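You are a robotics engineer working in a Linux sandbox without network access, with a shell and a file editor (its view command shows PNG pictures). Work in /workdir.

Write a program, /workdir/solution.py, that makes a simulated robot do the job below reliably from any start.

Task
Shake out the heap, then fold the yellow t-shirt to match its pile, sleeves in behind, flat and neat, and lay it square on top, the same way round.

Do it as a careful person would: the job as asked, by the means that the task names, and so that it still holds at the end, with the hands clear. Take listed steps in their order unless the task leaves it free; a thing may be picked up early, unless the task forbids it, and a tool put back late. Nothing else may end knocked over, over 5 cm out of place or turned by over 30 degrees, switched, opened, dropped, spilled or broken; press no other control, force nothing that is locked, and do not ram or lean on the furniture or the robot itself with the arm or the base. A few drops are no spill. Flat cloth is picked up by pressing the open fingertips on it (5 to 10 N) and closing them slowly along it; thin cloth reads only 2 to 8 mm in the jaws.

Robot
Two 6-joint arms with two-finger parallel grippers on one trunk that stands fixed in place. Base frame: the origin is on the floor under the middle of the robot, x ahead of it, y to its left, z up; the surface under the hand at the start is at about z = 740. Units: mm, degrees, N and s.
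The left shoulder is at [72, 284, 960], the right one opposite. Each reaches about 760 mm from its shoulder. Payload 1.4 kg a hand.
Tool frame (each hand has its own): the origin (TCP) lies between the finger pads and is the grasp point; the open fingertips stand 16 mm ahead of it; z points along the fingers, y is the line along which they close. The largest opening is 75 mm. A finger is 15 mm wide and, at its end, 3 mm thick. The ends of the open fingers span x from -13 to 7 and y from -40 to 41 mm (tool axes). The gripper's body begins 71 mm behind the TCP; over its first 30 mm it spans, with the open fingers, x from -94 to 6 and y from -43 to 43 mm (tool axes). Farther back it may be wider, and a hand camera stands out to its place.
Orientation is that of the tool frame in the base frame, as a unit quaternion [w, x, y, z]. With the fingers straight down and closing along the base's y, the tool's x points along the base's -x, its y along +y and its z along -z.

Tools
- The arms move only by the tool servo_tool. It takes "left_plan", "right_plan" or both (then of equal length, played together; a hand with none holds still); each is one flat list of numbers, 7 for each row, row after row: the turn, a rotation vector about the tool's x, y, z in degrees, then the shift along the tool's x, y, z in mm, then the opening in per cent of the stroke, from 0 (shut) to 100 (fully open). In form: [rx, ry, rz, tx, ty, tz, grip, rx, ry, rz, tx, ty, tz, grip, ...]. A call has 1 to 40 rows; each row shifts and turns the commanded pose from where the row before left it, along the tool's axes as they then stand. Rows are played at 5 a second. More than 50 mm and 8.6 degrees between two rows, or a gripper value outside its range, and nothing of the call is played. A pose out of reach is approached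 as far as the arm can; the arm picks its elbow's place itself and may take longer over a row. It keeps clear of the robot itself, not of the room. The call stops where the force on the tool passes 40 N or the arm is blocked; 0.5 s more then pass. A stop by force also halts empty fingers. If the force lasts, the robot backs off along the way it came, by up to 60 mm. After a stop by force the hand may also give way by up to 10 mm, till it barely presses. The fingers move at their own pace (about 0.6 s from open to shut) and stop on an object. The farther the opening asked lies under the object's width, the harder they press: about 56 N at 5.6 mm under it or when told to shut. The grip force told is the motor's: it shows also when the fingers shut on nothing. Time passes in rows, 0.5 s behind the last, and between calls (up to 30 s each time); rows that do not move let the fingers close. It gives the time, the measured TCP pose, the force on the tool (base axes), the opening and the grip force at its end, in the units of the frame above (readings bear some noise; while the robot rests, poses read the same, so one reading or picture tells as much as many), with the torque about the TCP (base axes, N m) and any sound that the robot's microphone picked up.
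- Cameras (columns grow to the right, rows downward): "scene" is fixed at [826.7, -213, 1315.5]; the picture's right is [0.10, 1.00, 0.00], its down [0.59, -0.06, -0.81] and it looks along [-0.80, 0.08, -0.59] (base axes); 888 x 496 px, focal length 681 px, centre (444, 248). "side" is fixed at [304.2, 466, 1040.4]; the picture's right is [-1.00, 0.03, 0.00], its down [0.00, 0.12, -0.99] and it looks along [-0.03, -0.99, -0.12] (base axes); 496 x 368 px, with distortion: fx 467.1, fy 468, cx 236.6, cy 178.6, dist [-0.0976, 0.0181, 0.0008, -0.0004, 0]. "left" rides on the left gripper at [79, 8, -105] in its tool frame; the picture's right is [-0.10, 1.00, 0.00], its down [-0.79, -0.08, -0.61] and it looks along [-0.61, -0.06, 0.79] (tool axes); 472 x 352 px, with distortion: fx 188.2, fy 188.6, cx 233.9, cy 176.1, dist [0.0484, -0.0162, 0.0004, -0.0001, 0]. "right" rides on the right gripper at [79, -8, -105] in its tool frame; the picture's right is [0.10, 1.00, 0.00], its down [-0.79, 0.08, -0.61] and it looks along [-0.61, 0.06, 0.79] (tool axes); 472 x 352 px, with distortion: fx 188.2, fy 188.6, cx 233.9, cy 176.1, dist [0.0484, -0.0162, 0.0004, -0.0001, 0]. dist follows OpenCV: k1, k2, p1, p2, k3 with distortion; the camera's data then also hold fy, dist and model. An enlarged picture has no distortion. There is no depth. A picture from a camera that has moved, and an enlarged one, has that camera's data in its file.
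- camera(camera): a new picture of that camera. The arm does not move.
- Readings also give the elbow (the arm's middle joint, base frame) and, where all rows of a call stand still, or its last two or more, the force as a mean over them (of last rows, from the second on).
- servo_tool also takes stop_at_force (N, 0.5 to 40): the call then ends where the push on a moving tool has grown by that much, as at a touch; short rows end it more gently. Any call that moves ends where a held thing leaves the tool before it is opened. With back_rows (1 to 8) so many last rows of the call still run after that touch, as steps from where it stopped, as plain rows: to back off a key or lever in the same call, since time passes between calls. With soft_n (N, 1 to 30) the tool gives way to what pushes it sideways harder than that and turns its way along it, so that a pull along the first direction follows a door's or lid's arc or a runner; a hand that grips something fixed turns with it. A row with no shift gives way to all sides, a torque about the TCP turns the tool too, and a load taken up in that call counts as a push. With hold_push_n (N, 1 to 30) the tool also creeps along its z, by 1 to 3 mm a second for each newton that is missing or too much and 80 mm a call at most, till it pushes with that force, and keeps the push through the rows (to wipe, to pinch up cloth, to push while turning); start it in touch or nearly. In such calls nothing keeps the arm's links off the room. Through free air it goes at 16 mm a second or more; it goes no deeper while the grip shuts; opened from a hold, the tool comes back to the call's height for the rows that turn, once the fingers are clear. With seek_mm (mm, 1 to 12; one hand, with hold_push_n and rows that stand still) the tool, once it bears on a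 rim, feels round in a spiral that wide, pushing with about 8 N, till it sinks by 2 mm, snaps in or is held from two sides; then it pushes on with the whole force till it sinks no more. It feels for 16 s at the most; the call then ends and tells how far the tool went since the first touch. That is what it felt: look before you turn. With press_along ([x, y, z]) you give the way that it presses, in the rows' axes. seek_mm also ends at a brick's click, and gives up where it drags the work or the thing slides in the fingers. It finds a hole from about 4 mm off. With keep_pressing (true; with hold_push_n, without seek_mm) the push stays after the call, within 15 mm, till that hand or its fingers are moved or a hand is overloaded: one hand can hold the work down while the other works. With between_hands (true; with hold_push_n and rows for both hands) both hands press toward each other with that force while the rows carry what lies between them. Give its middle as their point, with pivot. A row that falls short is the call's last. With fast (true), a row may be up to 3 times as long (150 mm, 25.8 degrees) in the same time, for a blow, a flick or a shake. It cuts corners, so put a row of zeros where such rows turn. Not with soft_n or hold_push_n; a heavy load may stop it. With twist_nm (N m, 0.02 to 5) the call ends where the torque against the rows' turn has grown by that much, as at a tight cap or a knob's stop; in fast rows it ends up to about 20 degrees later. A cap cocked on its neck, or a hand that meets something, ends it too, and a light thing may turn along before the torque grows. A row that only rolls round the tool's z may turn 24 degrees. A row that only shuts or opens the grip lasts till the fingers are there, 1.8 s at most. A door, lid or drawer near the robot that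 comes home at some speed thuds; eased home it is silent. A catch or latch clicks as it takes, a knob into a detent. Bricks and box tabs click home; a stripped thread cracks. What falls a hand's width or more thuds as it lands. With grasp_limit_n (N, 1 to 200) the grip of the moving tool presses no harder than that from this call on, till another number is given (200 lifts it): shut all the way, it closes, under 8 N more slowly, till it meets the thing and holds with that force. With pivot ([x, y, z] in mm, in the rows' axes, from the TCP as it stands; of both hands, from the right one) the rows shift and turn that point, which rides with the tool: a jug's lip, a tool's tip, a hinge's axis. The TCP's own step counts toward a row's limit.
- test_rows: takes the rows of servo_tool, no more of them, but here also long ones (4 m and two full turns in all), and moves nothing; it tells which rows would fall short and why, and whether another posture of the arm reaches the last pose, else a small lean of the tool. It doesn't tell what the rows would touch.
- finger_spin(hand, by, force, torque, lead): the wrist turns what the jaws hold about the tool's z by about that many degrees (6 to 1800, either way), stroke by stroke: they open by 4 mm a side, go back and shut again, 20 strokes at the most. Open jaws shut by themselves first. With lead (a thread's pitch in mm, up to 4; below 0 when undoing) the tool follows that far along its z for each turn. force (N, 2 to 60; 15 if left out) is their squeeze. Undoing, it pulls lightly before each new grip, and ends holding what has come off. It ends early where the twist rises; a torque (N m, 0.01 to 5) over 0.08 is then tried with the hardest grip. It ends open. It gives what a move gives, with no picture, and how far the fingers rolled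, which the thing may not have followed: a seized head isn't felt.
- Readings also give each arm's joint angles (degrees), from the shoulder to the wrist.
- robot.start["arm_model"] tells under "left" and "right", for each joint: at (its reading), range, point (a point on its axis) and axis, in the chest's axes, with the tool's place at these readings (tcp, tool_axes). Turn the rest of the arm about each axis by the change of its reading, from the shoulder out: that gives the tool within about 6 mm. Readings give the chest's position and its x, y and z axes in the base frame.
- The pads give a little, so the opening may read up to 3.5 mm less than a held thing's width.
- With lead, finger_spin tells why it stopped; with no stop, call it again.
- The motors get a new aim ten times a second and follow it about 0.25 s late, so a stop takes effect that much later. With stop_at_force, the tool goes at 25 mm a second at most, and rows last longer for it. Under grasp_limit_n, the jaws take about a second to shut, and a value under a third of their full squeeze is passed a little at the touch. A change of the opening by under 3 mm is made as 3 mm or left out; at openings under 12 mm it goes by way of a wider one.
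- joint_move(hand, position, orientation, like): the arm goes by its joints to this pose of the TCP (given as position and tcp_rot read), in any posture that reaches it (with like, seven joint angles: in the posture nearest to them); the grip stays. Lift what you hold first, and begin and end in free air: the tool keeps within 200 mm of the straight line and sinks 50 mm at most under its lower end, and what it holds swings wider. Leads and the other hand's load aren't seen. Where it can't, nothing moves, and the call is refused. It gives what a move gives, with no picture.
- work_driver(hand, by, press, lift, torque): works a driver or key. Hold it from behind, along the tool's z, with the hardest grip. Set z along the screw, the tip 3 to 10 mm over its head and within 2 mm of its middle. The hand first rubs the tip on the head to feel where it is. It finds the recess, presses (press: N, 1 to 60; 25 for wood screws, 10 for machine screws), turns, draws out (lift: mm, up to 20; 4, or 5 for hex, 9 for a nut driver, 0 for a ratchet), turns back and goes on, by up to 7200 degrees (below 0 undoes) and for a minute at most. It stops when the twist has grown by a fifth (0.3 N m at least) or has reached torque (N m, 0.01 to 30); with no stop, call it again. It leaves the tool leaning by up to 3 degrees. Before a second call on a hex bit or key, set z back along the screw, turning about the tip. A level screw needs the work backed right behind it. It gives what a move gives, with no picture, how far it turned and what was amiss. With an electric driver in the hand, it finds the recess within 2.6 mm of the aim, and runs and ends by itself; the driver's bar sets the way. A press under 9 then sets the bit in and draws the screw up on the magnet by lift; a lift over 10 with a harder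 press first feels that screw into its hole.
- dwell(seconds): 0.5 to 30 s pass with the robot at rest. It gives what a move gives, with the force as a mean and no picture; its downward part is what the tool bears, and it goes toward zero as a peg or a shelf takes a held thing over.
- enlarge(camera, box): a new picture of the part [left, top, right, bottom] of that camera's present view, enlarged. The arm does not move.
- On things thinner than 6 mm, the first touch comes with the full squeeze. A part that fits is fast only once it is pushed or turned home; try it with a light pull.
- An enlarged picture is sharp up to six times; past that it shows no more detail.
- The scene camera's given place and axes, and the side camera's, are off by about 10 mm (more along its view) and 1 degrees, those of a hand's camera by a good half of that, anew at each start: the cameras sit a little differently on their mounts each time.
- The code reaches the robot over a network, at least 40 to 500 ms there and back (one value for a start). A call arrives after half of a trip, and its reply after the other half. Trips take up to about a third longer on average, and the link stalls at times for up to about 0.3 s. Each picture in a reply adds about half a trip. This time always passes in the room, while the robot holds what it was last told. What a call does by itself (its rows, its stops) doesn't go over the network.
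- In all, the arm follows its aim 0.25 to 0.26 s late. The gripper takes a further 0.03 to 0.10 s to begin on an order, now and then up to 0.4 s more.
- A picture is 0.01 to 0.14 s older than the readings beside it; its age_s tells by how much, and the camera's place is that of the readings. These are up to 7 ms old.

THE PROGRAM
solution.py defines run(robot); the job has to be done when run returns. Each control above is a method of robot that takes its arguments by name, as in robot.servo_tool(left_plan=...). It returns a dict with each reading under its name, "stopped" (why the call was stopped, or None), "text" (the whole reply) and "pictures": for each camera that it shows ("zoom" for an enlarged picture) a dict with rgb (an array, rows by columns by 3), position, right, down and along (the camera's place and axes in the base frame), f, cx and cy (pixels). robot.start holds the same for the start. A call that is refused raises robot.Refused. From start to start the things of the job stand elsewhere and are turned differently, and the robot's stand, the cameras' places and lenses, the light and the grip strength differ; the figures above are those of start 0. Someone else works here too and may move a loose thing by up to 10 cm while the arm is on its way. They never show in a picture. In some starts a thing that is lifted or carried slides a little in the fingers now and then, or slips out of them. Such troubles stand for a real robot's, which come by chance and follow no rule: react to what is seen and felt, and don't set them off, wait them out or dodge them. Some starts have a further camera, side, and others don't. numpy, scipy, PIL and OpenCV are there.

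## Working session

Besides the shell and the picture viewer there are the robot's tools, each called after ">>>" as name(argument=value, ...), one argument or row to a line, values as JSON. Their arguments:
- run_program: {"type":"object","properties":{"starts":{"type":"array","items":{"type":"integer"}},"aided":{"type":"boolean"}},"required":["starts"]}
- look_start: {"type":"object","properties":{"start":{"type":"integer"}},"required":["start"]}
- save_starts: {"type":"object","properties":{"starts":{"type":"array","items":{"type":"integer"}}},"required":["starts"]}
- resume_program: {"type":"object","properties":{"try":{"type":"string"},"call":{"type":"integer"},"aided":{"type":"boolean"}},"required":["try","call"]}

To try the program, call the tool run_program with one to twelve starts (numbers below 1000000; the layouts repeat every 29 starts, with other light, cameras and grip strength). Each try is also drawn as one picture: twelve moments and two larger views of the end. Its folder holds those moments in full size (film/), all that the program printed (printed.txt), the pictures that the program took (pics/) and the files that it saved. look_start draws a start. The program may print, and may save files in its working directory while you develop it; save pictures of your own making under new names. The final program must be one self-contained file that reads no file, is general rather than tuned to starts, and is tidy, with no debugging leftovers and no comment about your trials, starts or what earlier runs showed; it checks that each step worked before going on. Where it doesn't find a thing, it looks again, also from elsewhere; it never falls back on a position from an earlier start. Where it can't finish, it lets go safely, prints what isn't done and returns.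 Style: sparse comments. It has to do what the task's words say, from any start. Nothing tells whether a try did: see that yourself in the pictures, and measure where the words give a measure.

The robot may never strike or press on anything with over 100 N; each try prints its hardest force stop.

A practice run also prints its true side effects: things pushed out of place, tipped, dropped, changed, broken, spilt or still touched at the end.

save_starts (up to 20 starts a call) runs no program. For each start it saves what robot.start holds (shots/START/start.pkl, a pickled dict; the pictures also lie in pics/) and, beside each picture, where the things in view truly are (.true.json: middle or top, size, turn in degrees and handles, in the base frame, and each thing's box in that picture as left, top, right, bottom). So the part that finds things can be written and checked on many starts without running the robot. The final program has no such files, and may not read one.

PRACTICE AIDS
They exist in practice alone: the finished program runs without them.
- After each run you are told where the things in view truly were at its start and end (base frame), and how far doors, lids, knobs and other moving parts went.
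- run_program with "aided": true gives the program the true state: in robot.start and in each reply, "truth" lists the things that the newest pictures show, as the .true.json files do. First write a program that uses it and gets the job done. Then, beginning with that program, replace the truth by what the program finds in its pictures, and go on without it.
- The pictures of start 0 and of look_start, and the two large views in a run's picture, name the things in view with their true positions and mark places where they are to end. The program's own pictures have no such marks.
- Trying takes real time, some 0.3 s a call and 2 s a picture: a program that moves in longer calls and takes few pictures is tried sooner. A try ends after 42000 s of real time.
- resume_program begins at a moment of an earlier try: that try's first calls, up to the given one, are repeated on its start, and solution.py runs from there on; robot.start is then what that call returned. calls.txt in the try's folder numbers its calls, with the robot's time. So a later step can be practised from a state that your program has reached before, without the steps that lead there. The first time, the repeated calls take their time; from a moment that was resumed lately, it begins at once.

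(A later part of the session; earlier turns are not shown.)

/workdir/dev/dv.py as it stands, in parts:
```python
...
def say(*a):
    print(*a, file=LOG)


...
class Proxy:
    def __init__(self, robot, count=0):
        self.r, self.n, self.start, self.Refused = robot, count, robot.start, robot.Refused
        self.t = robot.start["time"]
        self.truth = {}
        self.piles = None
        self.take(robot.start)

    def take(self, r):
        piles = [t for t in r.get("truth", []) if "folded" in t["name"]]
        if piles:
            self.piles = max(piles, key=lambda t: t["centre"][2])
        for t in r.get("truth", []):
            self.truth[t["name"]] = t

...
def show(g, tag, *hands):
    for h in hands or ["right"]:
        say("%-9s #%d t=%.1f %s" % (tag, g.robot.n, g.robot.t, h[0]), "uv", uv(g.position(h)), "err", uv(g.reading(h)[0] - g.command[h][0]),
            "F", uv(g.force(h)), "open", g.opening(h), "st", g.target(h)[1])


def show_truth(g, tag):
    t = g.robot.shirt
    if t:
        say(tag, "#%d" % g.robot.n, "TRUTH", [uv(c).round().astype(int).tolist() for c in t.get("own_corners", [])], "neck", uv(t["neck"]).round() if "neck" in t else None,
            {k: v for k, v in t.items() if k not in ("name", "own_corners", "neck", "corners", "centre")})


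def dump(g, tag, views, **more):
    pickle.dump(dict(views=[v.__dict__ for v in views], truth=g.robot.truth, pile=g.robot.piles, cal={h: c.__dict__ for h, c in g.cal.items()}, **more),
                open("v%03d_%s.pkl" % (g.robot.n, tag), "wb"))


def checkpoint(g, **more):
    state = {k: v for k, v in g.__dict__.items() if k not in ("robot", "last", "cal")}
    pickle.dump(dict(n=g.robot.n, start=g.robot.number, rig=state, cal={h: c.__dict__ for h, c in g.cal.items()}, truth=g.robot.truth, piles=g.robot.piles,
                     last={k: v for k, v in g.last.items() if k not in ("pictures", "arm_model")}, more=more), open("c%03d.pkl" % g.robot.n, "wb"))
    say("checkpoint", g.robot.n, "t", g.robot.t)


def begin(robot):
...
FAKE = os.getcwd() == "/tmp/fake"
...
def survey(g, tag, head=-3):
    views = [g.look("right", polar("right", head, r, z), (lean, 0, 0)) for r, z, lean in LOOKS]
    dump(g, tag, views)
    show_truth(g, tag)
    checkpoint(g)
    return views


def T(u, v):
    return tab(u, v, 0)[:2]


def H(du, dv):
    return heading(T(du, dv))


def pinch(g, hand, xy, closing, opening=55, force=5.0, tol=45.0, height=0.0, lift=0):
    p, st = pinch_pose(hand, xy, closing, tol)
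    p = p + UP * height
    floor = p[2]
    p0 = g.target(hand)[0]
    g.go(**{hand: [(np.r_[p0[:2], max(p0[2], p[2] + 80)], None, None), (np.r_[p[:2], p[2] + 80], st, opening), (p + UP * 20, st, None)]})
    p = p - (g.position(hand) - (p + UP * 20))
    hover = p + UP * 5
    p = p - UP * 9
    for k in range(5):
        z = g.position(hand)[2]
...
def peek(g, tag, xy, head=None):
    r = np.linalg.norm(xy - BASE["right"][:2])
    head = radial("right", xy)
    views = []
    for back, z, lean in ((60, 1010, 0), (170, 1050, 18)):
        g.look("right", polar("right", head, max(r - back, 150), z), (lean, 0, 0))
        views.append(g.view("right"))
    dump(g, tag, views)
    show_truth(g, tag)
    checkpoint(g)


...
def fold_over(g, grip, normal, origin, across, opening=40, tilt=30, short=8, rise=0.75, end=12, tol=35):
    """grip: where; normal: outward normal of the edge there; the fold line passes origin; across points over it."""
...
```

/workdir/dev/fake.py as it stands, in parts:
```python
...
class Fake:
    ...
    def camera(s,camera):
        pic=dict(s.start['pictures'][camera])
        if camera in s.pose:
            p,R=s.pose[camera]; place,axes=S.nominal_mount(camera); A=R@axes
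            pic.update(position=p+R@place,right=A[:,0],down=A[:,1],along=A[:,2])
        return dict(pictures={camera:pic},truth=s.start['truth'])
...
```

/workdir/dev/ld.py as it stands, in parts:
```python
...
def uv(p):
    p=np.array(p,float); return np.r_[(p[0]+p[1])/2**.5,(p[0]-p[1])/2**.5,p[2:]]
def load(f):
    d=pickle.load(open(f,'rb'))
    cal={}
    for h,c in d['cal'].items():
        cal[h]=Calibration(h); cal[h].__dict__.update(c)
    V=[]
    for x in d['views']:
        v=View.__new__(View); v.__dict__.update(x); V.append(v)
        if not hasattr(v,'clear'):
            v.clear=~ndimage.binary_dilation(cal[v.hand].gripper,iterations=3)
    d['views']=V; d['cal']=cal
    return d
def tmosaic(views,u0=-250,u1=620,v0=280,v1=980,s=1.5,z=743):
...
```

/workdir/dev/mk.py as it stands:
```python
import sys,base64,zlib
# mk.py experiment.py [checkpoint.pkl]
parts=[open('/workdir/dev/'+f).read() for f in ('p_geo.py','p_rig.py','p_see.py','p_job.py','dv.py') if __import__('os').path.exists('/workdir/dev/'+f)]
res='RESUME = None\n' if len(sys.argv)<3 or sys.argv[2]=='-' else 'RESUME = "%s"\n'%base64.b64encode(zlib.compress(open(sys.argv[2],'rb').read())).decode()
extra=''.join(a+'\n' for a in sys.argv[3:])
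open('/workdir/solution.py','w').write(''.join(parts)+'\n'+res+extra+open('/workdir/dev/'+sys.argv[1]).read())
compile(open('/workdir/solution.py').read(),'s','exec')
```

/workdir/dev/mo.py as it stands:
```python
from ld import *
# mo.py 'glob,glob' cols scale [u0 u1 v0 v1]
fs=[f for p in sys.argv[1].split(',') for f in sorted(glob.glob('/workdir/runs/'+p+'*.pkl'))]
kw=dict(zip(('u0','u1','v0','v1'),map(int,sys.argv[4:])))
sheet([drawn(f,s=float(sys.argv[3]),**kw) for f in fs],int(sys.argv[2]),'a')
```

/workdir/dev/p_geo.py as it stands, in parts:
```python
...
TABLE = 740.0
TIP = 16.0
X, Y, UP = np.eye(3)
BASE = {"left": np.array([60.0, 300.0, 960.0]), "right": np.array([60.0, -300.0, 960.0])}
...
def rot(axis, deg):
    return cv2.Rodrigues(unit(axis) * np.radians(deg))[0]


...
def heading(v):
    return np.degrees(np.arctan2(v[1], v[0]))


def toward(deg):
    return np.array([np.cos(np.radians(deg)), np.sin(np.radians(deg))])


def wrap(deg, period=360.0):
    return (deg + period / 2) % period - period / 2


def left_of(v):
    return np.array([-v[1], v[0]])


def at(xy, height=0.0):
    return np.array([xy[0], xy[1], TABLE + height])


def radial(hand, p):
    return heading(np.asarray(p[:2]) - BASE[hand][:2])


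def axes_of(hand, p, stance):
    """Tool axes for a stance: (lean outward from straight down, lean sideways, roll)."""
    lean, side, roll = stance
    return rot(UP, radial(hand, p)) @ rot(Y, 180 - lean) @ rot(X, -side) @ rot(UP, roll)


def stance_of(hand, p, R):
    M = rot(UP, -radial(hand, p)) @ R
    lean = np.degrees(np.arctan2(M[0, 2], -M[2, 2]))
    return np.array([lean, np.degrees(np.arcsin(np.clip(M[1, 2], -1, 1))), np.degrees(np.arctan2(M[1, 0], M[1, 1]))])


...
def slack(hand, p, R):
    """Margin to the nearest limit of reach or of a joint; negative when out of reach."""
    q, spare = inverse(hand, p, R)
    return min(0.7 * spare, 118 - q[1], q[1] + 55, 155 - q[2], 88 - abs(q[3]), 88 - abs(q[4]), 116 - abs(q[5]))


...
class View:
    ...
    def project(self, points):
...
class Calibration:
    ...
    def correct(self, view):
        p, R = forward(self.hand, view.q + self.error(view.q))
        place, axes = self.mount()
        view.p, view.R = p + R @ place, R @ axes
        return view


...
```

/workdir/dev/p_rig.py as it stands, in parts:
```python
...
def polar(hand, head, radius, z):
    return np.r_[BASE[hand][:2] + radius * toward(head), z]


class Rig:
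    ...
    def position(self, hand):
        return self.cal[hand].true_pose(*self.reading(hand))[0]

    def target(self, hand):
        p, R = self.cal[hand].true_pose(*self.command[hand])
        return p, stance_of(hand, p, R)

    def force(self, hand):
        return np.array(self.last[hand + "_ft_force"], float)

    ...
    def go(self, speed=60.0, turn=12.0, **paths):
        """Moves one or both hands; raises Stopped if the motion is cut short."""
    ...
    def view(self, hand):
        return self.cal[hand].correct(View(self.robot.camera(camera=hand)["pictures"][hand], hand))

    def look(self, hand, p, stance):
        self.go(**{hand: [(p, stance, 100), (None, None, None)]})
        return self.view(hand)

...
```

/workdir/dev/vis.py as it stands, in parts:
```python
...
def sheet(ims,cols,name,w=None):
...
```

```bash
cd /workdir/dev; cat > t_pile.py <<'E'
from ld import *
seen={}
def walk(o):
    if isinstance(o,dict):
        if 'folded' in str(o.get('name','')): yield o
        else:
            for v in o.values(): yield from walk(v)
    elif isinstance(o,(list,tuple)):
        for v in o: yield from walk(v)
for f in sorted(glob.glob('/workdir/runs/*/*.pkl')):
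    s=int(f.split('/')[3].split('start')[1])
    if s in seen: continue
    try: d=pickle.load(open(f,'rb'))
    except Exception as e: continue
    ts=[t for t in walk(d) if t['centre'][2]>765]
    if ts: seen[s]=ts[0]
B=BASE['right'][:2]
for s,t in sorted(seen.items()):
    c=np.array(t['centre'][:2]); up=toward(t['yaw']+90); sd=left_of(up)
    D=lambda a,b: int(np.linalg.norm(c+a*sd+b*up-B))
    print(s,uv(c).round(),'yaw',t['yaw']+135,'collar-radial',round(wrap(heading(up)-radial('right',c))),'centre',D(0,0),'collar',D(0,100),'bottom',D(0,-100),'near',D(-90,0),'far',D(90,0),'corners nb,nt,fb',D(-90,-100),D(-90,100),D(90,-100))
pickle.dump(seen,open('piles.pkl','wb'))
for z in (760,800,830,870,920,980,1040):
    row=[]
    for st in ((30,0,0),(45,0,0),(60,0,0),(60,0,90),(70,0,90),(80,0,90),(90,0,90),(100,0,90),(80,0,45)):
        r=max([r for r in range(400,820,2) if slack('right',polar('right',0,r,z),axes_of('right',polar('right',0,r,z),st))>0] or [0])
        row.append(r)
    print(z,row)
E
python3 t_pile.py
```

```text
0 [471. 641.] yaw -1.0 collar-radial -60 centre 747 collar 802 bottom 703 near 671 far 827 corners nb,nt,fb 621 732 786
1 [484. 619.] yaw -6.0 collar-radial -67 centre 748 collar 793 bottom 714 near 666 far 831 corners nb,nt,fb 628 716 801
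2 [376. 621.] yaw -5.0 collar-radial -61 centre 657 collar 711 bottom 615 near 580 far 737 corners nb,nt,fb 532 640 700
3 [509. 546.] yaw 3.0 collar-radial -64 centre 738 collar 788 bottom 700 near 659 far 820 corners nb,nt,fb 615 713 785
4 [479. 590.] yaw 33.0 collar-radial -30 centre 730 collar 818 bottom 645 near 690 far 779 corners nb,nt,fb 599 783 700
5 [455. 604.] yaw 1.0 collar-radial -60 centre 716 collar 771 bottom 671 near 639 far 795 corners nb,nt,fb 589 701 755
6 [414. 668.] yaw -14.0 collar-radial -69 centre 715 collar 757 bottom 685 near 632 far 799 corners nb,nt,fb 598 679 773
7 [475. 634.] yaw -26.0 collar-radial -86 centre 748 collar 762 bottom 746 near 658 far 837 corners nb,nt,fb 657 674 836
8 [508. 531.] yaw 12.0 collar-radial -56 centre 732 collar 792 bottom 681 near 659 far 808 corners nb,nt,fb 602 726 762
9 [475. 639.] yaw -29.0 collar-radial -88 centre 750 collar 760 bottom 754 near 660 far 840 corners nb,nt,fb 664 672 843
10 [394. 593.] yaw 9.0 collar-radial -50 centre 657 collar 725 bottom 598 near 591 far 728 corners nb,nt,fb 524 666 675
12 [454. 509.] yaw 2.0 collar-radial -66 centre 673 collar 720 bottom 639 near 592 far 756 corners nb,nt,fb 553 645 726
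13 [446. 633.] yaw -9.0 collar-radial -67 centre 722 collar 766 bottom 690 near 640 far 806 corners nb,nt,fb 604 689 777
19 [377. 697.] yaw 17.0 collar-radial -34 centre 702 collar 787 bottom 622 near 656 far 756 corners nb,nt,fb 569 746 683
21 [338. 659.] yaw -2.0 collar-radial -53 centre 649 collar 713 bottom 595 near 579 far 723 corners nb,nt,fb 517 650 675
27 [445. 576.] yaw 18.0 collar-radial -44 centre 693 collar 768 bottom 626 near 633 far 759 corners nb,nt,fb 559 714 698
28 [487. 514.] yaw -3.0 collar-radial -71 centre 706 collar 744 bottom 681 near 621 far 792 corners nb,nt,fb 592 664 769
760 [616, 674, 720, 736, 746, 746, 734, 710, 750]
800 [612, 672, 722, 740, 754, 756, 748, 730, 758]
830 [608, 670, 720, 742, 758, 762, 758, 740, 762]
870 [598, 662, 716, 740, 760, 768, 766, 754, 766]
920 [580, 648, 708, 736, 758, 770, 772, 764, 764]
980 [552, 624, 690, 722, 750, 766, 774, 770, 758]
1040 [514, 590, 664, 702, 734, 756, 768, 768, 742]
```

```bash
cd /workdir/dev; cat > t_col.py <<'E'
from ld import *
ims=[]
for s in (0,1,3,4,5,19):
    d=load('/workdir/runs/010_start%d/v043_cal.pkl'%s)
    im,pt=tmosaic([v for v in d['views'] if v.hand=='right'],u0=-330,u1=680,v0=250,v1=1000,s=2.2)
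    f=np.log(cv2.GaussianBlur(im,(3,3),0).astype(np.float32)+4)
    a=f[...,0]-f[...,1]; b=f[...,1]-f[...,2]
    H=np.histogram2d(b.ravel(),a.ravel(),bins=[np.linspace(-.3,.9,171),np.linspace(-.6,.6,171)])[0]
    H=cv2.resize((np.log1p(H)/np.log1p(H.max())*255).astype(np.uint8),(340,340),interpolation=0)
    H=cv2.applyColorMap(H,cv2.COLORMAP_JET)[...,::-1].copy(); H[85,::4]=255; H[::4,170]=255
    ims.append(np.hstack([im[:340],H]))
sheet(ims,2,'a')
E
python3 t_col.py
```

```text
(no output)
```

View /workdir/v/a.jpg

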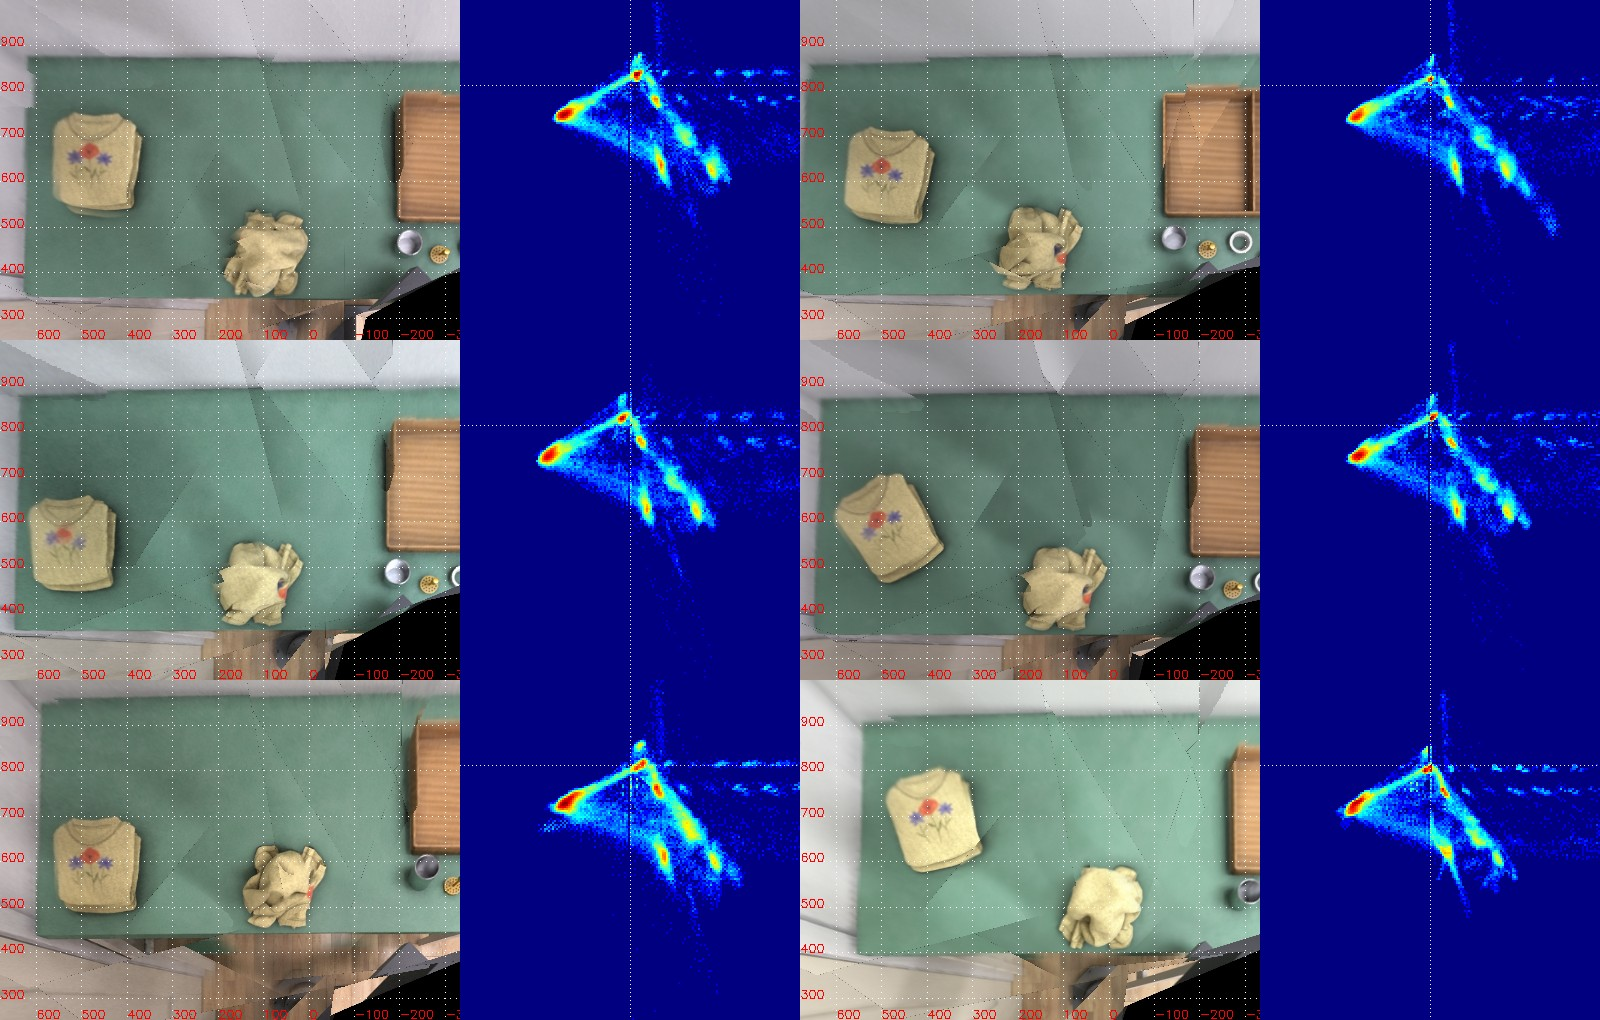

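```bash
cd /workdir/dev; cat > p_see.py <<'E'


# ---------------------------------------------------------------- seeing

CELL = 2.0
ORIGIN = np.array([-40.0, -880.0])
GRID = ORIGIN + CELL * np.stack(np.meshgrid(np.arange(540), np.arange(560), indexing="ij"), -1)


def chroma(rgb):
    logs = np.log(cv2.GaussianBlur(rgb.astype(np.float32), (0, 0), 0.8) + 4)
    return logs[..., :2] - logs[..., 1:]


def table_colour(views):
    tints = np.vstack([chroma(v.rgb)[v.clear][::7] for v in views])
    tints = tints[tints[:, 0] < -0.12]
    colour = np.median(tints, axis=0)
    for _ in range(3):
        colour = tints[np.linalg.norm(tints - colour, axis=1) < 0.06].mean(0)
    return colour


def classes(view, colour):
    """Per pixel, from 0 to 1: yellow cloth, bare table, red print, blue print."""
    a, b = np.moveaxis(chroma(view.rgb) - colour, -1, 0)
    soft = lambda x: np.clip(0.5 + x / 0.08, 0, 1)
    yellow = soft(np.minimum.reduce([a - 0.19, b - 0.05, 0.32 + 0.6 * b - a]))
    table = soft(np.minimum(0.15 - a, b + 0.12))
    return np.dstack([yellow, table, soft(a - 0.62 - 0.7 * np.maximum(b, 0)), soft(np.minimum(-0.27 - b, 0.45 - a))]).astype(np.float32)


def disc(mm):
    size = 2 * int(mm / CELL) + 1
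    return cv2.getStructuringElement(cv2.MORPH_ELLIPSE, (size, size))


def grown(mask, mm):
    return (cv2.dilate if mm > 0 else cv2.erode)(mask.astype(np.uint8), disc(abs(mm))) > 0


def pieces(mask, least=1500.0):
    labels, count = ndimage.label(mask)
    areas = np.bincount(labels.ravel())[1:] * CELL ** 2
    return [labels == k + 1 for k in np.argsort(-areas) if areas[k] >= least]


def sample(field, points):
    cells = np.moveaxis((np.asarray(points, float) - ORIGIN) / CELL, -1, 0)
    return ndimage.map_coordinates(field.astype(np.float32), cells.reshape(2, -1), order=1, mode="nearest").reshape(cells.shape[1:])


def outline(mask):
    contours, _ = cv2.findContours(mask.astype(np.uint8), cv2.RETR_EXTERNAL, cv2.CHAIN_APPROX_NONE)
    return ORIGIN + CELL * max(contours, key=len)[:, 0, ::-1]


def inside(polygon):
    cells = ((np.asarray(polygon) - ORIGIN) / CELL)[:, ::-1]
    return cv2.fillPoly(np.zeros(GRID.shape[:2], np.uint8), [np.round(cells * 8).astype(np.int32)], 1, shift=3) > 0


class TopView:
    """The views drawn onto a level plane. Cloth is what no good view sees as bare table."""

    def __init__(self, views, colour, height=3.0):
        plane = np.dstack([GRID, np.full(GRID.shape[:2], TABLE + height)]).astype(np.float32)
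        layers, steep = [], []
        for v in views:
            u, w = np.moveaxis(v.project(plane).astype(np.float32), -1, 0)
            layers.append(cv2.remap(np.dstack([classes(v, colour), v.rgb]), u, w, cv2.INTER_LINEAR))
            ray = plane - v.p
            span = np.linalg.norm(ray, axis=-1)
            steep.append(cv2.remap(v.clear.astype(np.uint8), u, w, cv2.INTER_NEAREST) * (ray[..., 2] / span) ** 2 * 400 / span)
        layers, steep = np.array(layers), np.array(steep, np.float32)
        weight = (steep / (steep.max(0) + 1e-6)) ** 8
        blend = np.einsum("vij,vijc->ijc", weight, layers) / (weight.sum(0)[..., None] + 1e-6)
        self.quality = steep.max(0)
        self.rgb = blend[..., 4:]
        self.table = np.max(layers[..., 1] * (steep > 0.3 * self.quality), axis=0) > 0.5
        self.yellow, self.red, self.blue = (blend[..., k] > 0.5 for k in (0, 2, 3))
        body = grown(grown(self.yellow & ~self.table, -3), 3)
        self.cloth = ndimage.binary_fill_holes(grown(grown(body, 6), -6)) & ~self.table
E
python3 - <<'E'
s=open('/workdir/dev/p_rig.py').read()
s=s.replace('''        return self.cal[hand].correct(View(self.robot.camera(camera=hand)["pictures"][hand], hand))
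''','''        view = self.cal[hand].correct(View(self.robot.camera(camera=hand)["pictures"][hand], hand))
        if self.cal[hand].gripper is not None:
            view.clear = ~ndimage.binary_dilation(self.cal[hand].gripper, iterations=5)
            view.clear[:2] = view.clear[:, :2] = view.clear[:, -2:] = False
        return view
''')
open('/workdir/dev/p_rig.py','w').write(s)
s=open('/workdir/dev/ld.py').read()
s=s.replace("v.clear=~ndimage.binary_dilation(cal[v.hand].gripper,iterations=3)","v.clear=~ndimage.binary_dilation(cal[v.hand].gripper,iterations=5); v.clear[:2] = v.clear[:, :2] = v.clear[:, -2:] = False")
s+='''
def uvview(img,u0=-250,u1=620,v0=280,v1=980,s=1.5):
    Vv,U=np.meshgrid(np.arange(v1,v0,-s),np.arange(u1,u0,-s),indexing='ij')
    P=(np.stack([(U+Vv)/2**.5,(U-Vv)/2**.5],-1)-ORIGIN)/CELL
    im=cv2.remap(np.clip(img,0,255).astype(np.uint8),P[...,1].astype(np.float32),P[...,0].astype(np.float32),cv2.INTER_LINEAR)
    def pt(p):
        q=uv(p); return int((u1-q[0])/s),int((v1-q[1])/s)
    return im,pt
def edge(m): return m&~ndimage.binary_erosion(m)
'''
open('/workdir/dev/ld.py','w').write(s)
E
cat > t_seg.py <<'E'
from ld import *
import time
ims=[]
fs=['010_start%d/v043_cal.pkl'%s for s in (0,1,3,5,19)]+[f.split('runs/')[1] for f in sorted(glob.glob('/workdir/runs/01[0145]_start[015]/v*'))if 'laid' in f or 'hem2' in f or 'start.' in f]
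for f in fs[:12]:
    d=load('/workdir/runs/'+f); V=[v for v in d['views'] if v.hand=='right']
    t0=time.time(); c=table_colour(V); t=TopView(V,c); print(f,c*100,round(time.time()-t0,2))
    im=t.rgb.copy(); im[edge(t.table)]=(0,255,255); im[edge(t.cloth)]=(255,0,255); im[t.red]=(255,0,0); im[t.blue]=(0,0,255)
    ims.append(uvview(im,-300,650,280,960,2)[0])
sheet(ims,4,'a')
E
python3 t_seg.py
```

```text
010_start0/v043_cal.pkl [-22.7  10.3] 0.75
010_start1/v043_cal.pkl [-25.2  10.5] 0.5
010_start3/v043_cal.pkl [-28.2  10.5] 0.5
010_start5/v043_cal.pkl [-22.   13.1] 0.49
010_start19/v043_cal.pkl [-26.   14.1] 0.54
010_start0/v089_laid.pkl [-23.2  10.6] 0.22
010_start1/v067_laid.pkl [-25.7  10.9] 0.22
010_start5/v086_laid.pkl [-22.6  13.6] 0.21
011_start0/v098_start.pkl [-23.1  10.6] 0.16
014_start0/v127_laid.pkl [-23.1  10.6] 0.16
015_start0/v163_hem2.pkl [-22.9  10.4] 0.08
```

View /workdir/v/a.jpg

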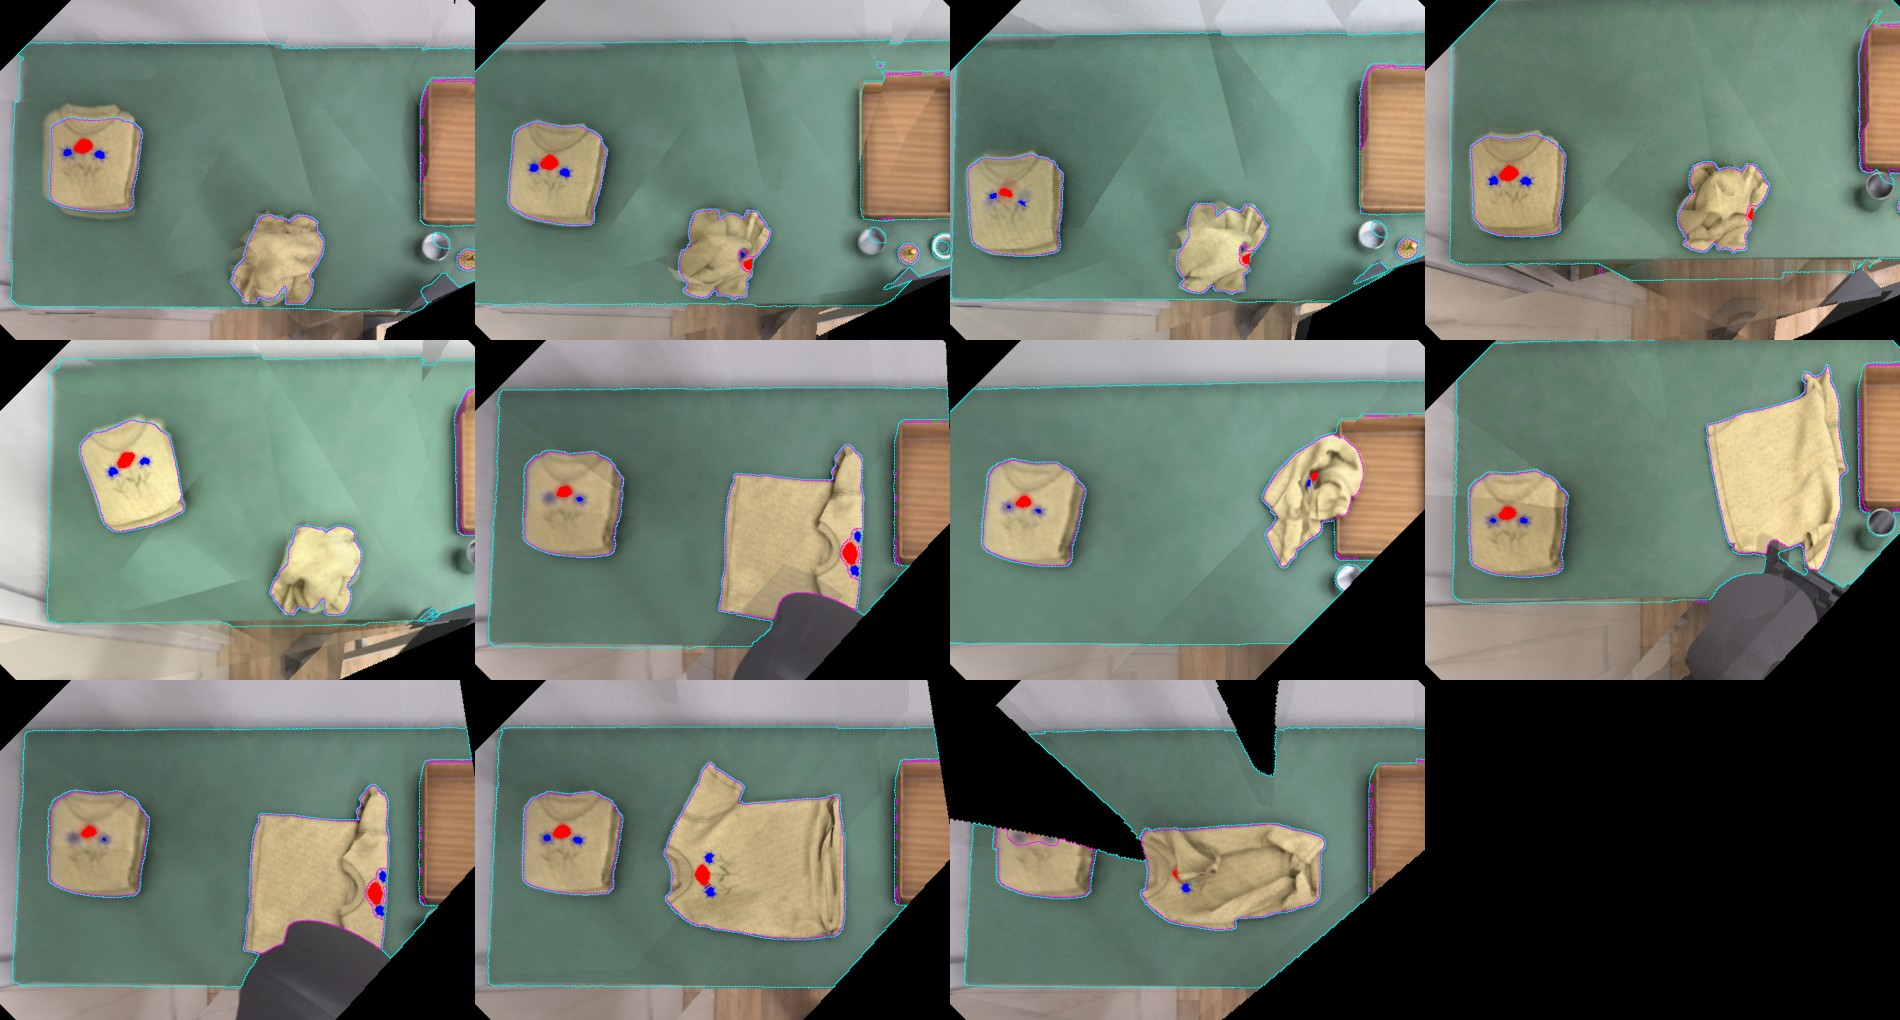

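```bash
cd /workdir/dev; python3 - <<'E'
s=open('p_see.py').read()
s=s.replace("body = grown(grown(self.yellow & ~self.table, -3), 3)","body = grown(grown((self.yellow | self.blue | self.red) & ~self.table, -3), 3)")
open('p_see.py','w').write(s)
s=open('dv.py').read()
s=s.replace('''    dump(g, tag, views)
    show_truth(g, tag)
    checkpoint(g)


def carry''','''    dump(g, tag, views)
    show_truth(g, tag)
    checkpoint(g)
    return views


def shirt_of(views, near, height=8.0):
    top = TopView(views, table_colour(views), height)
    return min(pieces(top.cloth, 8000), key=lambda m: np.linalg.norm(GRID[m].mean(0) - near))


def box_of(views, near, collar):
    """centre, collar direction, width, length"""
    if FAKE:
        return near, collar, 180, 200
    pts = outline(shirt_of(views, near)).astype(np.float32)
    c, _, a = cv2.minAreaRect(pts)
    d = toward(heading(collar) + wrap(a - heading(collar), 90))
    out = np.array(c), d, np.ptp(pts @ left_of(d)), np.ptp(pts @ d)
    say("   box", uv(out[0]), uv(d * 100), out[2:])
    return out


def carry''')
s=s.replace("        g.look(\"right\", polar(\"right\", head, max(r - back, 150), z), (lean, 0, 0))\n        views.append(g.view(\"right\"))","        views.append(g.look(\"right\", polar(\"right\", head, max(r - back, 150), z), (lean, 0, 0)))")
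s=s.replace("((60, 1010, 0), (170, 1050, 18))","((-30, 1000, 0), (120, 1020, 0))")
open('dv.py','w').write(s)
E
cat > e16.py <<'E'


def slide(g, a, head, b, turn, height=18, force=4.0):
    """Presses the open fingertips on a (closing along head) and moves them to b, turning."""
    R = rot(UP, head - 90) @ rot(Y, 180)
    st = stance_of("right", a, R)
    if abs(st[2] - turn / 2) > 90:
        R = R @ rot(UP, 180)
    pose = lambda xy, k, h: (at(xy, h + TIP), stance_of("right", xy, rot(UP, turn * k) @ R), 100)
    g.go(right=[pose(a, 0, 100), pose(a, 0, height + 12)])
    h = height
    for k in range(6):
        g.go(speed=16, right=[pose(a, 0, h)])
        show(g, "press %d" % h)
        if g.position("right")[2] - g.target("right")[0][2] > 9:
            break
        h -= 7
    g.go(speed=20, turn=7, right=[pose(a + (b - a) * k, k, h) for k in (0.25, 0.5, 0.75, 1)])
    show(g, "slid")
    g.go(right=[pose(b, 1, 100)])


def run(robot):
    g, _ = begin(robot)
    fold_over(g, T(238, 585), T(1, 0), T(72, 585), T(-1, 0), opening=35, rise=0.7, end=28, tilt=35)
    c, d, w, l = box_of(peek(g, "half", T(-20, 570)), T(-20, 570), T(-1, 0))
    b = T(120, 560)
    slide(g, c, heading(d), b, wrap(radial("right", b) - 80 - heading(d)), height=20)
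    box_of(peek(g, "twist", b), b, T(0, 1))
E
python3 mk.py e16.py ../runs/015_start0/c163.pkl && python3 fake.py 0; cat /tmp/fake/log.txt | cut -c1-170; tail -3 ../runs/015_start0/calls.txt
```

```text
start 0 time 244.5000000000001
pressed   #167 t=221.9 r uv [238.1 585.  733.6] err [-4.6 -4.8  1.8] F [0.  0.  9.8] open 26.25 st [  9.5 -11.6  50. ]
      touch error -23.0 steps 3
pinched   #168 t=223.9 r uv [238.1 585.1 761.6] err [-4.7 -4.6  1.8] F [0. 0. 0.] open 3 st [  9.5 -11.6  50. ]
folded    #169 t=227.5 r uv [-97.4 578.4 778.6] err [-4.8 -3.5  0.5] F [0. 0. 0.] open 3 st [ 9.7 33.8 17.2]
half #174 TRUTH [[-15, 588, 773], [-45, 608, 746], [214, 581, 754], [115, 489, 741]] neck [282. 589. 742.] {'top_z': 785.0, 'lies_open': 0.52}
checkpoint 174 t 231.90000000000003
press 20  #176 t=234.5 r uv [-24.7 566.  777. ] err [-4.8 -3.7  0.9] F [0. 0. 0.] open 75.0 st [-0.1 -0.  25.4]
press 13  #177 t=235.3 r uv [-24.7 566.  770. ] err [-4.8 -3.8  0.9] F [0. 0. 0.] open 75.0 st [-0.1 -0.  25.4]
press 6   #178 t=236.1 r uv [-24.7 565.9 763. ] err [-4.7 -3.8  0.9] F [0. 0. 0.] open 75.0 st [-0.1 -0.  25.4]
press -1  #179 t=236.9 r uv [-24.6 565.9 756. ] err [-4.7 -3.8  0.9] F [0. 0. 0.] open 75.0 st [-0.1 -0.  25.4]
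press -8  #180 t=237.7 r uv [-24.6 565.9 749. ] err [-4.7 -3.9  0.9] F [0.  0.  2.6] open 75.0 st [-0.1 -0.  25.4]
press -15 #181 t=238.5 r uv [-24.6 565.8 742. ] err [-4.7 -3.9  0.9] F [0.  0.  9.7] open 75.0 st [-0.1 -0.  25.4]
slid      #182 t=240.7 r uv [115.1 555.4 735.6] err [-4.7 -4.4  1.5] F [ 0.  0. 15.] open 75.0 st [ -0.1  -0.  -10. ]
twist #187 TRUTH [[-15, 588, 773], [-45, 608, 746], [214, 581, 754], [115, 489, 741]] neck [282. 589. 742.] {'top_z': 785.0, 'lies_open': 0.52}
checkpoint 187 t 244.5000000000001
161 216.9 s servo_tool
162 217.0 s camera
163 217.2 s camera
```

>>> resume_program(
  try="015_start0",
  call=163,
  aided=true,
)

```text
start 0: the program ran to its end; ended at 246 s after 22 calls; force stops 0; side effects: none; picture: runs/016_start0/film.png
truly, at the start (base frame, mm): yellow t-shirt middle [401.0, -243.0, 773.0], its own corners (two of the hem, then the upper outer ends) [[326.0, -189.0, 750.0], [365.0, -263.0, 741.0], [410.0, -346.0, 745.0], [432.0, -153.0, 741.0]], the middle of its top edge [488.0, -274.0, 745.0], 21% lying open; steel pot middle [198.0, -467.0, 768.0], turned 135.0 degrees; brass sieve middle [136.0, -508.0, 764.0], turned 135.0 degrees; splash ring middle [98.0, -567.0, 747.0], turned 135.0 degrees; washer lid middle [19.0, -589.0, 750.0], turned 135.0 degrees; wooden caddy middle [251.0, -675.0, 756.0], turned -135.0 degrees
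truly, at the end (base frame, mm): yellow t-shirt middle [509.0, -306.0, 756.0], its own corners (two of the hem, then the upper outer ends) [[518.0, -344.0, 752.0], [559.0, -374.0, 745.0], [559.0, -267.0, 754.0], [409.0, -237.0, 764.0]], the middle of its top edge [489.0, -316.0, 762.0], 28% lying open; steel pot middle [198.0, -467.0, 768.0], turned 135.0 degrees; door middle [475.0, 546.0, 999.0], turned to 0.0 degrees (shut 0.0, open 100.0); brass sieve middle [136.0, -508.0, 764.0], turned 135.0 degrees
truly, parts that move: door turns from 0 (shut) to 100 (open) degrees: 0 at the start, 0 to 0 on the way, 0 at the end
```

```bash
cd /workdir/dev; cut -c1-170 ../runs/016_start0/log.txt; python3 mo.py '015_start0/v163,016_start0/v' 3 0.8 -200 300 400 800
```

```text
pressed   #166 t=221.9 r uv [240.4 588.4 753.6] err [ 2.4  1.7 19.6] F [-1.8 -2.2  4.7] open 26.7 st [  9.5 -11.6  50. ]
      touch error -3.0 steps 2
pinched   #167 t=224.0 r uv [238.4 587.  758.1] err [0.8 0.6 2.7] F [-0.2  0.2  0.5] open 1.8 st [  9.5 -11.6  50. ]
folded    #168 t=227.8 r uv [-90.4 585.5 783.8] err [2.7 3.4 6.3] F [-0.2 -0.2  1.9] open 1.2 st [ 9.7 33.8 17.3]
half #173 TRUTH [[-7, 585, 755], [-44, 618, 745], [62, 640, 756], [124, 501, 766]] neck [ 31. 563. 765.] {'top_z': 812.0, 'lies_open': 0.28}
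checkpoint 173 t 232.7
   box [  2.8 561.2] [-98.1 -19.3] (np.float64(219.55790808529576), np.float64(188.86344730400546))
press 20  #175 t=235.8 r uv [  3.8 564.6 778.2] err [1.1 3.5 2.5] F [-1.1  0.4  1.6] open 74.7 st [-0.1 -0.  40.5]
press 13  #176 t=236.7 r uv [  3.4 564.5 772.2] err [0.7 3.4 3.5] F [ 0.9 -1.2  2. ] open 74.7 st [-0.1 -0.  40.5]
press 6   #177 t=237.6 r uv [  3.2 564.4 767. ] err [0.4 3.3 5.2] F [ 0.6 -0.1  1.5] open 74.7 st [-0.1 -0.  40.5]
press -1  #178 t=238.5 r uv [  3.5 564.2 763.2] err [0.8 3.  8.5] F [-0.2 -0.5  4.1] open 74.7 st [-0.1 -0.  40.5]
press -8  #179 t=239.5 r uv [  3.  563.8 761.8] err [ 0.2  2.4 14.1] F [-0.4 -0.4  6.1] open 74.7 st [-0.1 -0.  40.5]
slid      #180 t=241.7 r uv [114.7 564.9 759.7] err [-5.5  5.  11.7] F [-1.3  0.4  2.7] open 74.7 st [ -0.1  -0.  -10. ]
twist #185 TRUTH [[123, 610, 752], [131, 660, 745], [206, 584, 754], [122, 457, 764]] neck [122. 569. 762.] {'top_z': 797.0, 'lies_open': 0.28}
checkpoint 185 t 245.9
   box [109.7 569.7] [-69.6  71.8] (np.float64(223.12590527113082), np.float64(185.31206368506))
```

View /workdir/v/a.jpg

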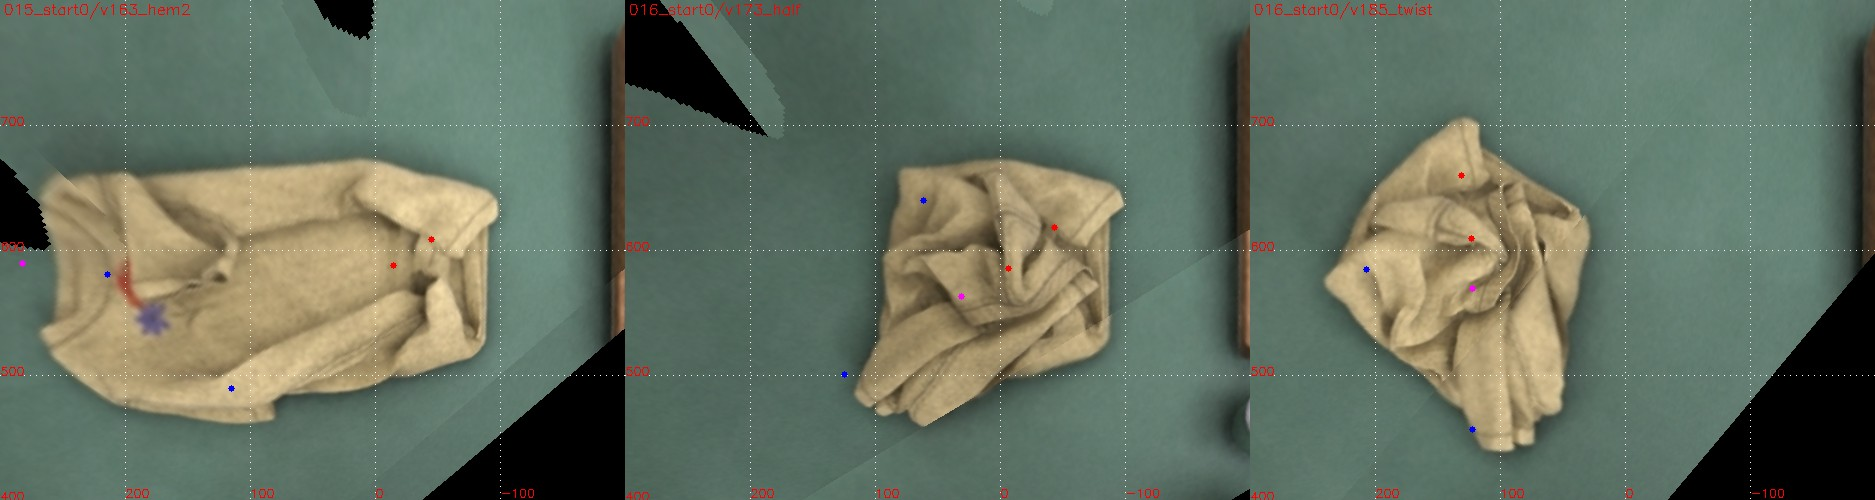

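```bash
cd /workdir/dev; python3 - <<'E'
s=open('dv.py').read()
s=s.replace('''            self.piles = max(piles, key=lambda t: t["centre"][2])
''','''            self.piles = max(piles, key=lambda t: t["centre"][2])
            self.both = piles
''').replace("        self.piles = None\n","        self.piles = None\n        self.both = []\n")
s=s.replace('''def box_of(views, near, collar):''','''def show_pile(g):
    say("   PILE", [(uv(t["centre"]).round().tolist(), t["yaw"], t["tilt"]) for t in g.robot.both])


def box_of(views, near, collar, height=8.0):''').replace("outline(shirt_of(views, near))","outline(shirt_of(views, near, height))")
s=s.replace('uv(d * 100), out[2:])','uv(d * 100), np.array(out[2:]))')
open('dv.py','w').write(s)
E
cat > e17.py <<'E'


def run(robot):
    g, _ = begin(robot)
    c, d, w, l = box_of(peek(g, "pile", T(400, 600)), T(470, 640), T(0, 1), 36)
    show_pile(g)
    out = toward(radial("right", c))
    def pose(xy, h, lean=50):
        R = rot(UP, heading(out)) @ rot(Y, 180 - lean)
        p = at(xy, h) - R @ [4.5, 0, TIP]
        return p, stance_of("right", p, R), 100
    a = c - 55 * out
    g.go(right=[pose(a, 130), pose(a, 55)])
    h = 36
    for k in range(6):
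        g.go(speed=16, right=[pose(a, h)])
        show(g, "press %d" % h)
        if g.force("right")[2] > 3.5:
            break
        h -= 7
    g.go(speed=15, right=[pose(a - out * 40, h)])
    show(g, "slid")
    g.go(right=[pose(a - out * 40, 130)])
    box_of(peek(g, "pile", T(400, 600)), T(470, 640), T(0, 1), 36)
    show_pile(g)
E
python3 mk.py e17.py ../runs/016_start0/c185.pkl && python3 fake.py 0; cat /tmp/fake/log.txt | cut -c1-170|tail -8
```

```text
start 0 time 261.5
press 22  #193 t=253.9 r uv [410.6 603.8 772.2] err [-3.9 -2.9 -3.6] F [0. 0. 0.] open 75.0 st [50. -0. -0.]
press 15  #194 t=254.7 r uv [410.6 603.7 765.2] err [-4.  -2.9 -3.6] F [0. 0. 0.] open 75.0 st [50. -0. -0.]
press 8   #195 t=255.5 r uv [410.5 603.7 758.2] err [-4.  -2.9 -3.6] F [0. 0. 0.] open 75.0 st [50. -0. -0.]
press 1   #196 t=256.3 r uv [410.5 603.7 751.2] err [-4.1 -2.9 -3.6] F [0. 0. 0.] open 75.0 st [50. -0. -0.]
slid      #197 t=257.5 r uv [376.1 583.3 744.4] err [-4.3 -2.7 -3.3] F [0. 0. 0.] open 75.0 st [50. -0. -0.]
pile #202 TRUTH [[123, 610, 752], [131, 660, 745], [206, 584, 754], [122, 457, 764]] neck [122. 569. 762.] {'top_z': 797.0, 'lies_open': 0.28}
checkpoint 202 t 261.5
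   PILE [([476.0, 634.0, 750.0], -138.0, 0)]
```

>>> resume_program(
  try="016_start0",
  call=185,
  aided=true,
)

```text
start 0: the program ran to its end; ended at 264 s after 17 calls; force stops 0; side effects: none; picture: runs/017_start0/film.png
truly, at the start (base frame, mm): yellow t-shirt middle [401.0, -243.0, 773.0], its own corners (two of the hem, then the upper outer ends) [[326.0, -189.0, 750.0], [365.0, -263.0, 741.0], [410.0, -346.0, 745.0], [432.0, -153.0, 741.0]], the middle of its top edge [488.0, -274.0, 745.0], 21% lying open; steel pot middle [198.0, -467.0, 768.0], turned 135.0 degrees; brass sieve middle [136.0, -508.0, 764.0], turned 135.0 degrees; splash ring middle [98.0, -567.0, 747.0], turned 135.0 degrees; washer lid middle [19.0, -589.0, 750.0], turned 135.0 degrees; wooden caddy middle [251.0, -675.0, 756.0], turned -135.0 degrees
truly, at the end (base frame, mm): yellow t-shirt middle [509.0, -306.0, 756.0], its own corners (two of the hem, then the upper outer ends) [[518.0, -344.0, 752.0], [559.0, -374.0, 745.0], [559.0, -267.0, 754.0], [409.0, -237.0, 764.0]], the middle of its top edge [489.0, -316.0, 762.0], 28% lying open; folded yellow t-shirt middle [787.0, -119.0, 770.0], turned -136.0 degrees; folded yellow t-shirt middle [786.0, -112.0, 750.0], turned -138.0 degrees; door middle [475.0, 546.0, 999.0], turned to 0.0 degrees (shut 0.0, open 100.0); door lever middle [679.0, 342.0, 1021.0], turned to -0.0 degrees (shut 0.0, open 40.0)
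truly, parts that move: door turns from 0 (shut) to 100 (open) degrees: 0 at the start, 0 to 0 on the way, 0 at the end; door lever turns from 0 (shut) to 40 (open) degrees: -0 at the start, -0 to -0 on the way, -0 at the end
```

```bash
cd /workdir/dev; cut -c1-170 ../runs/017_start0/log.txt; python3 mo.py '017_start0/v' 2 0.8 150 650 400 850
```

```text
pile #189 TRUTH [[123, 610, 752], [131, 660, 745], [206, 584, 754], [122, 457, 764]] neck [122. 569. 762.] {'top_z': 797.0, 'lies_open': 0.28}
checkpoint 189 t 250.1
   box [435.7 627.7] [ -2. 100.] [171.6 191.4]
   PILE [([471.0, 641.0, 770.0], -136.0, 0), ([476.0, 634.0, 750.0], -138.0, 0)]
press 36  #191 t=253.2 r uv [383.6 593.1 800.3] err [ 2.4 -1.1 11. ] F [0.3 1.  1.1] open 74.7 st [50. -0. -0.]
press 29  #192 t=254.1 r uv [383.5 593.3 793.2] err [ 2.2 -0.9 10.9] F [ 1.1  0.6 -0.1] open 74.7 st [50. -0. -0.]
press 22  #193 t=254.9 r uv [384.5 593.5 787.6] err [ 3.2 -0.9 12.4] F [ 0.5 -0.2  0.8] open 74.7 st [50. -0. -0.]
press 15  #194 t=255.8 r uv [387.2 595.8 786. ] err [ 5.6  1.3 18.1] F [-0.2 -1.1  0.6] open 74.7 st [50. -0. -0.]
press 8   #195 t=256.7 r uv [390.4 597.5 784. ] err [ 8.3  2.7 23.5] F [-2.5 -1.7  3.3] open 74.7 st [50. -0. -0.]
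press 1   #196 t=257.5 r uv [393.2 599.3 782.4] err [10.8  4.4 29.2] F [-1.7 -1.1  2.1] open 74.7 st [50. -0. -0.]
slid      #197 t=258.8 r uv [371.2 583.4 778.7] err [22.2  9.  33.6] F [0.4 0.9 3.9] open 74.7 st [50. -0. -0.]
pile #202 TRUTH [[123, 610, 752], [131, 660, 745], [206, 584, 754], [122, 457, 764]] neck [122. 569. 762.] {'top_z': 797.0, 'lies_open': 0.28}
checkpoint 202 t 263.2
   box [438.1 631.9] [ -2.2 100. ] [172.9 191.8]
   PILE [([472.0, 641.0, 770.0], -136.0, 0), ([477.0, 635.0, 750.0], -138.0, 0)]
```

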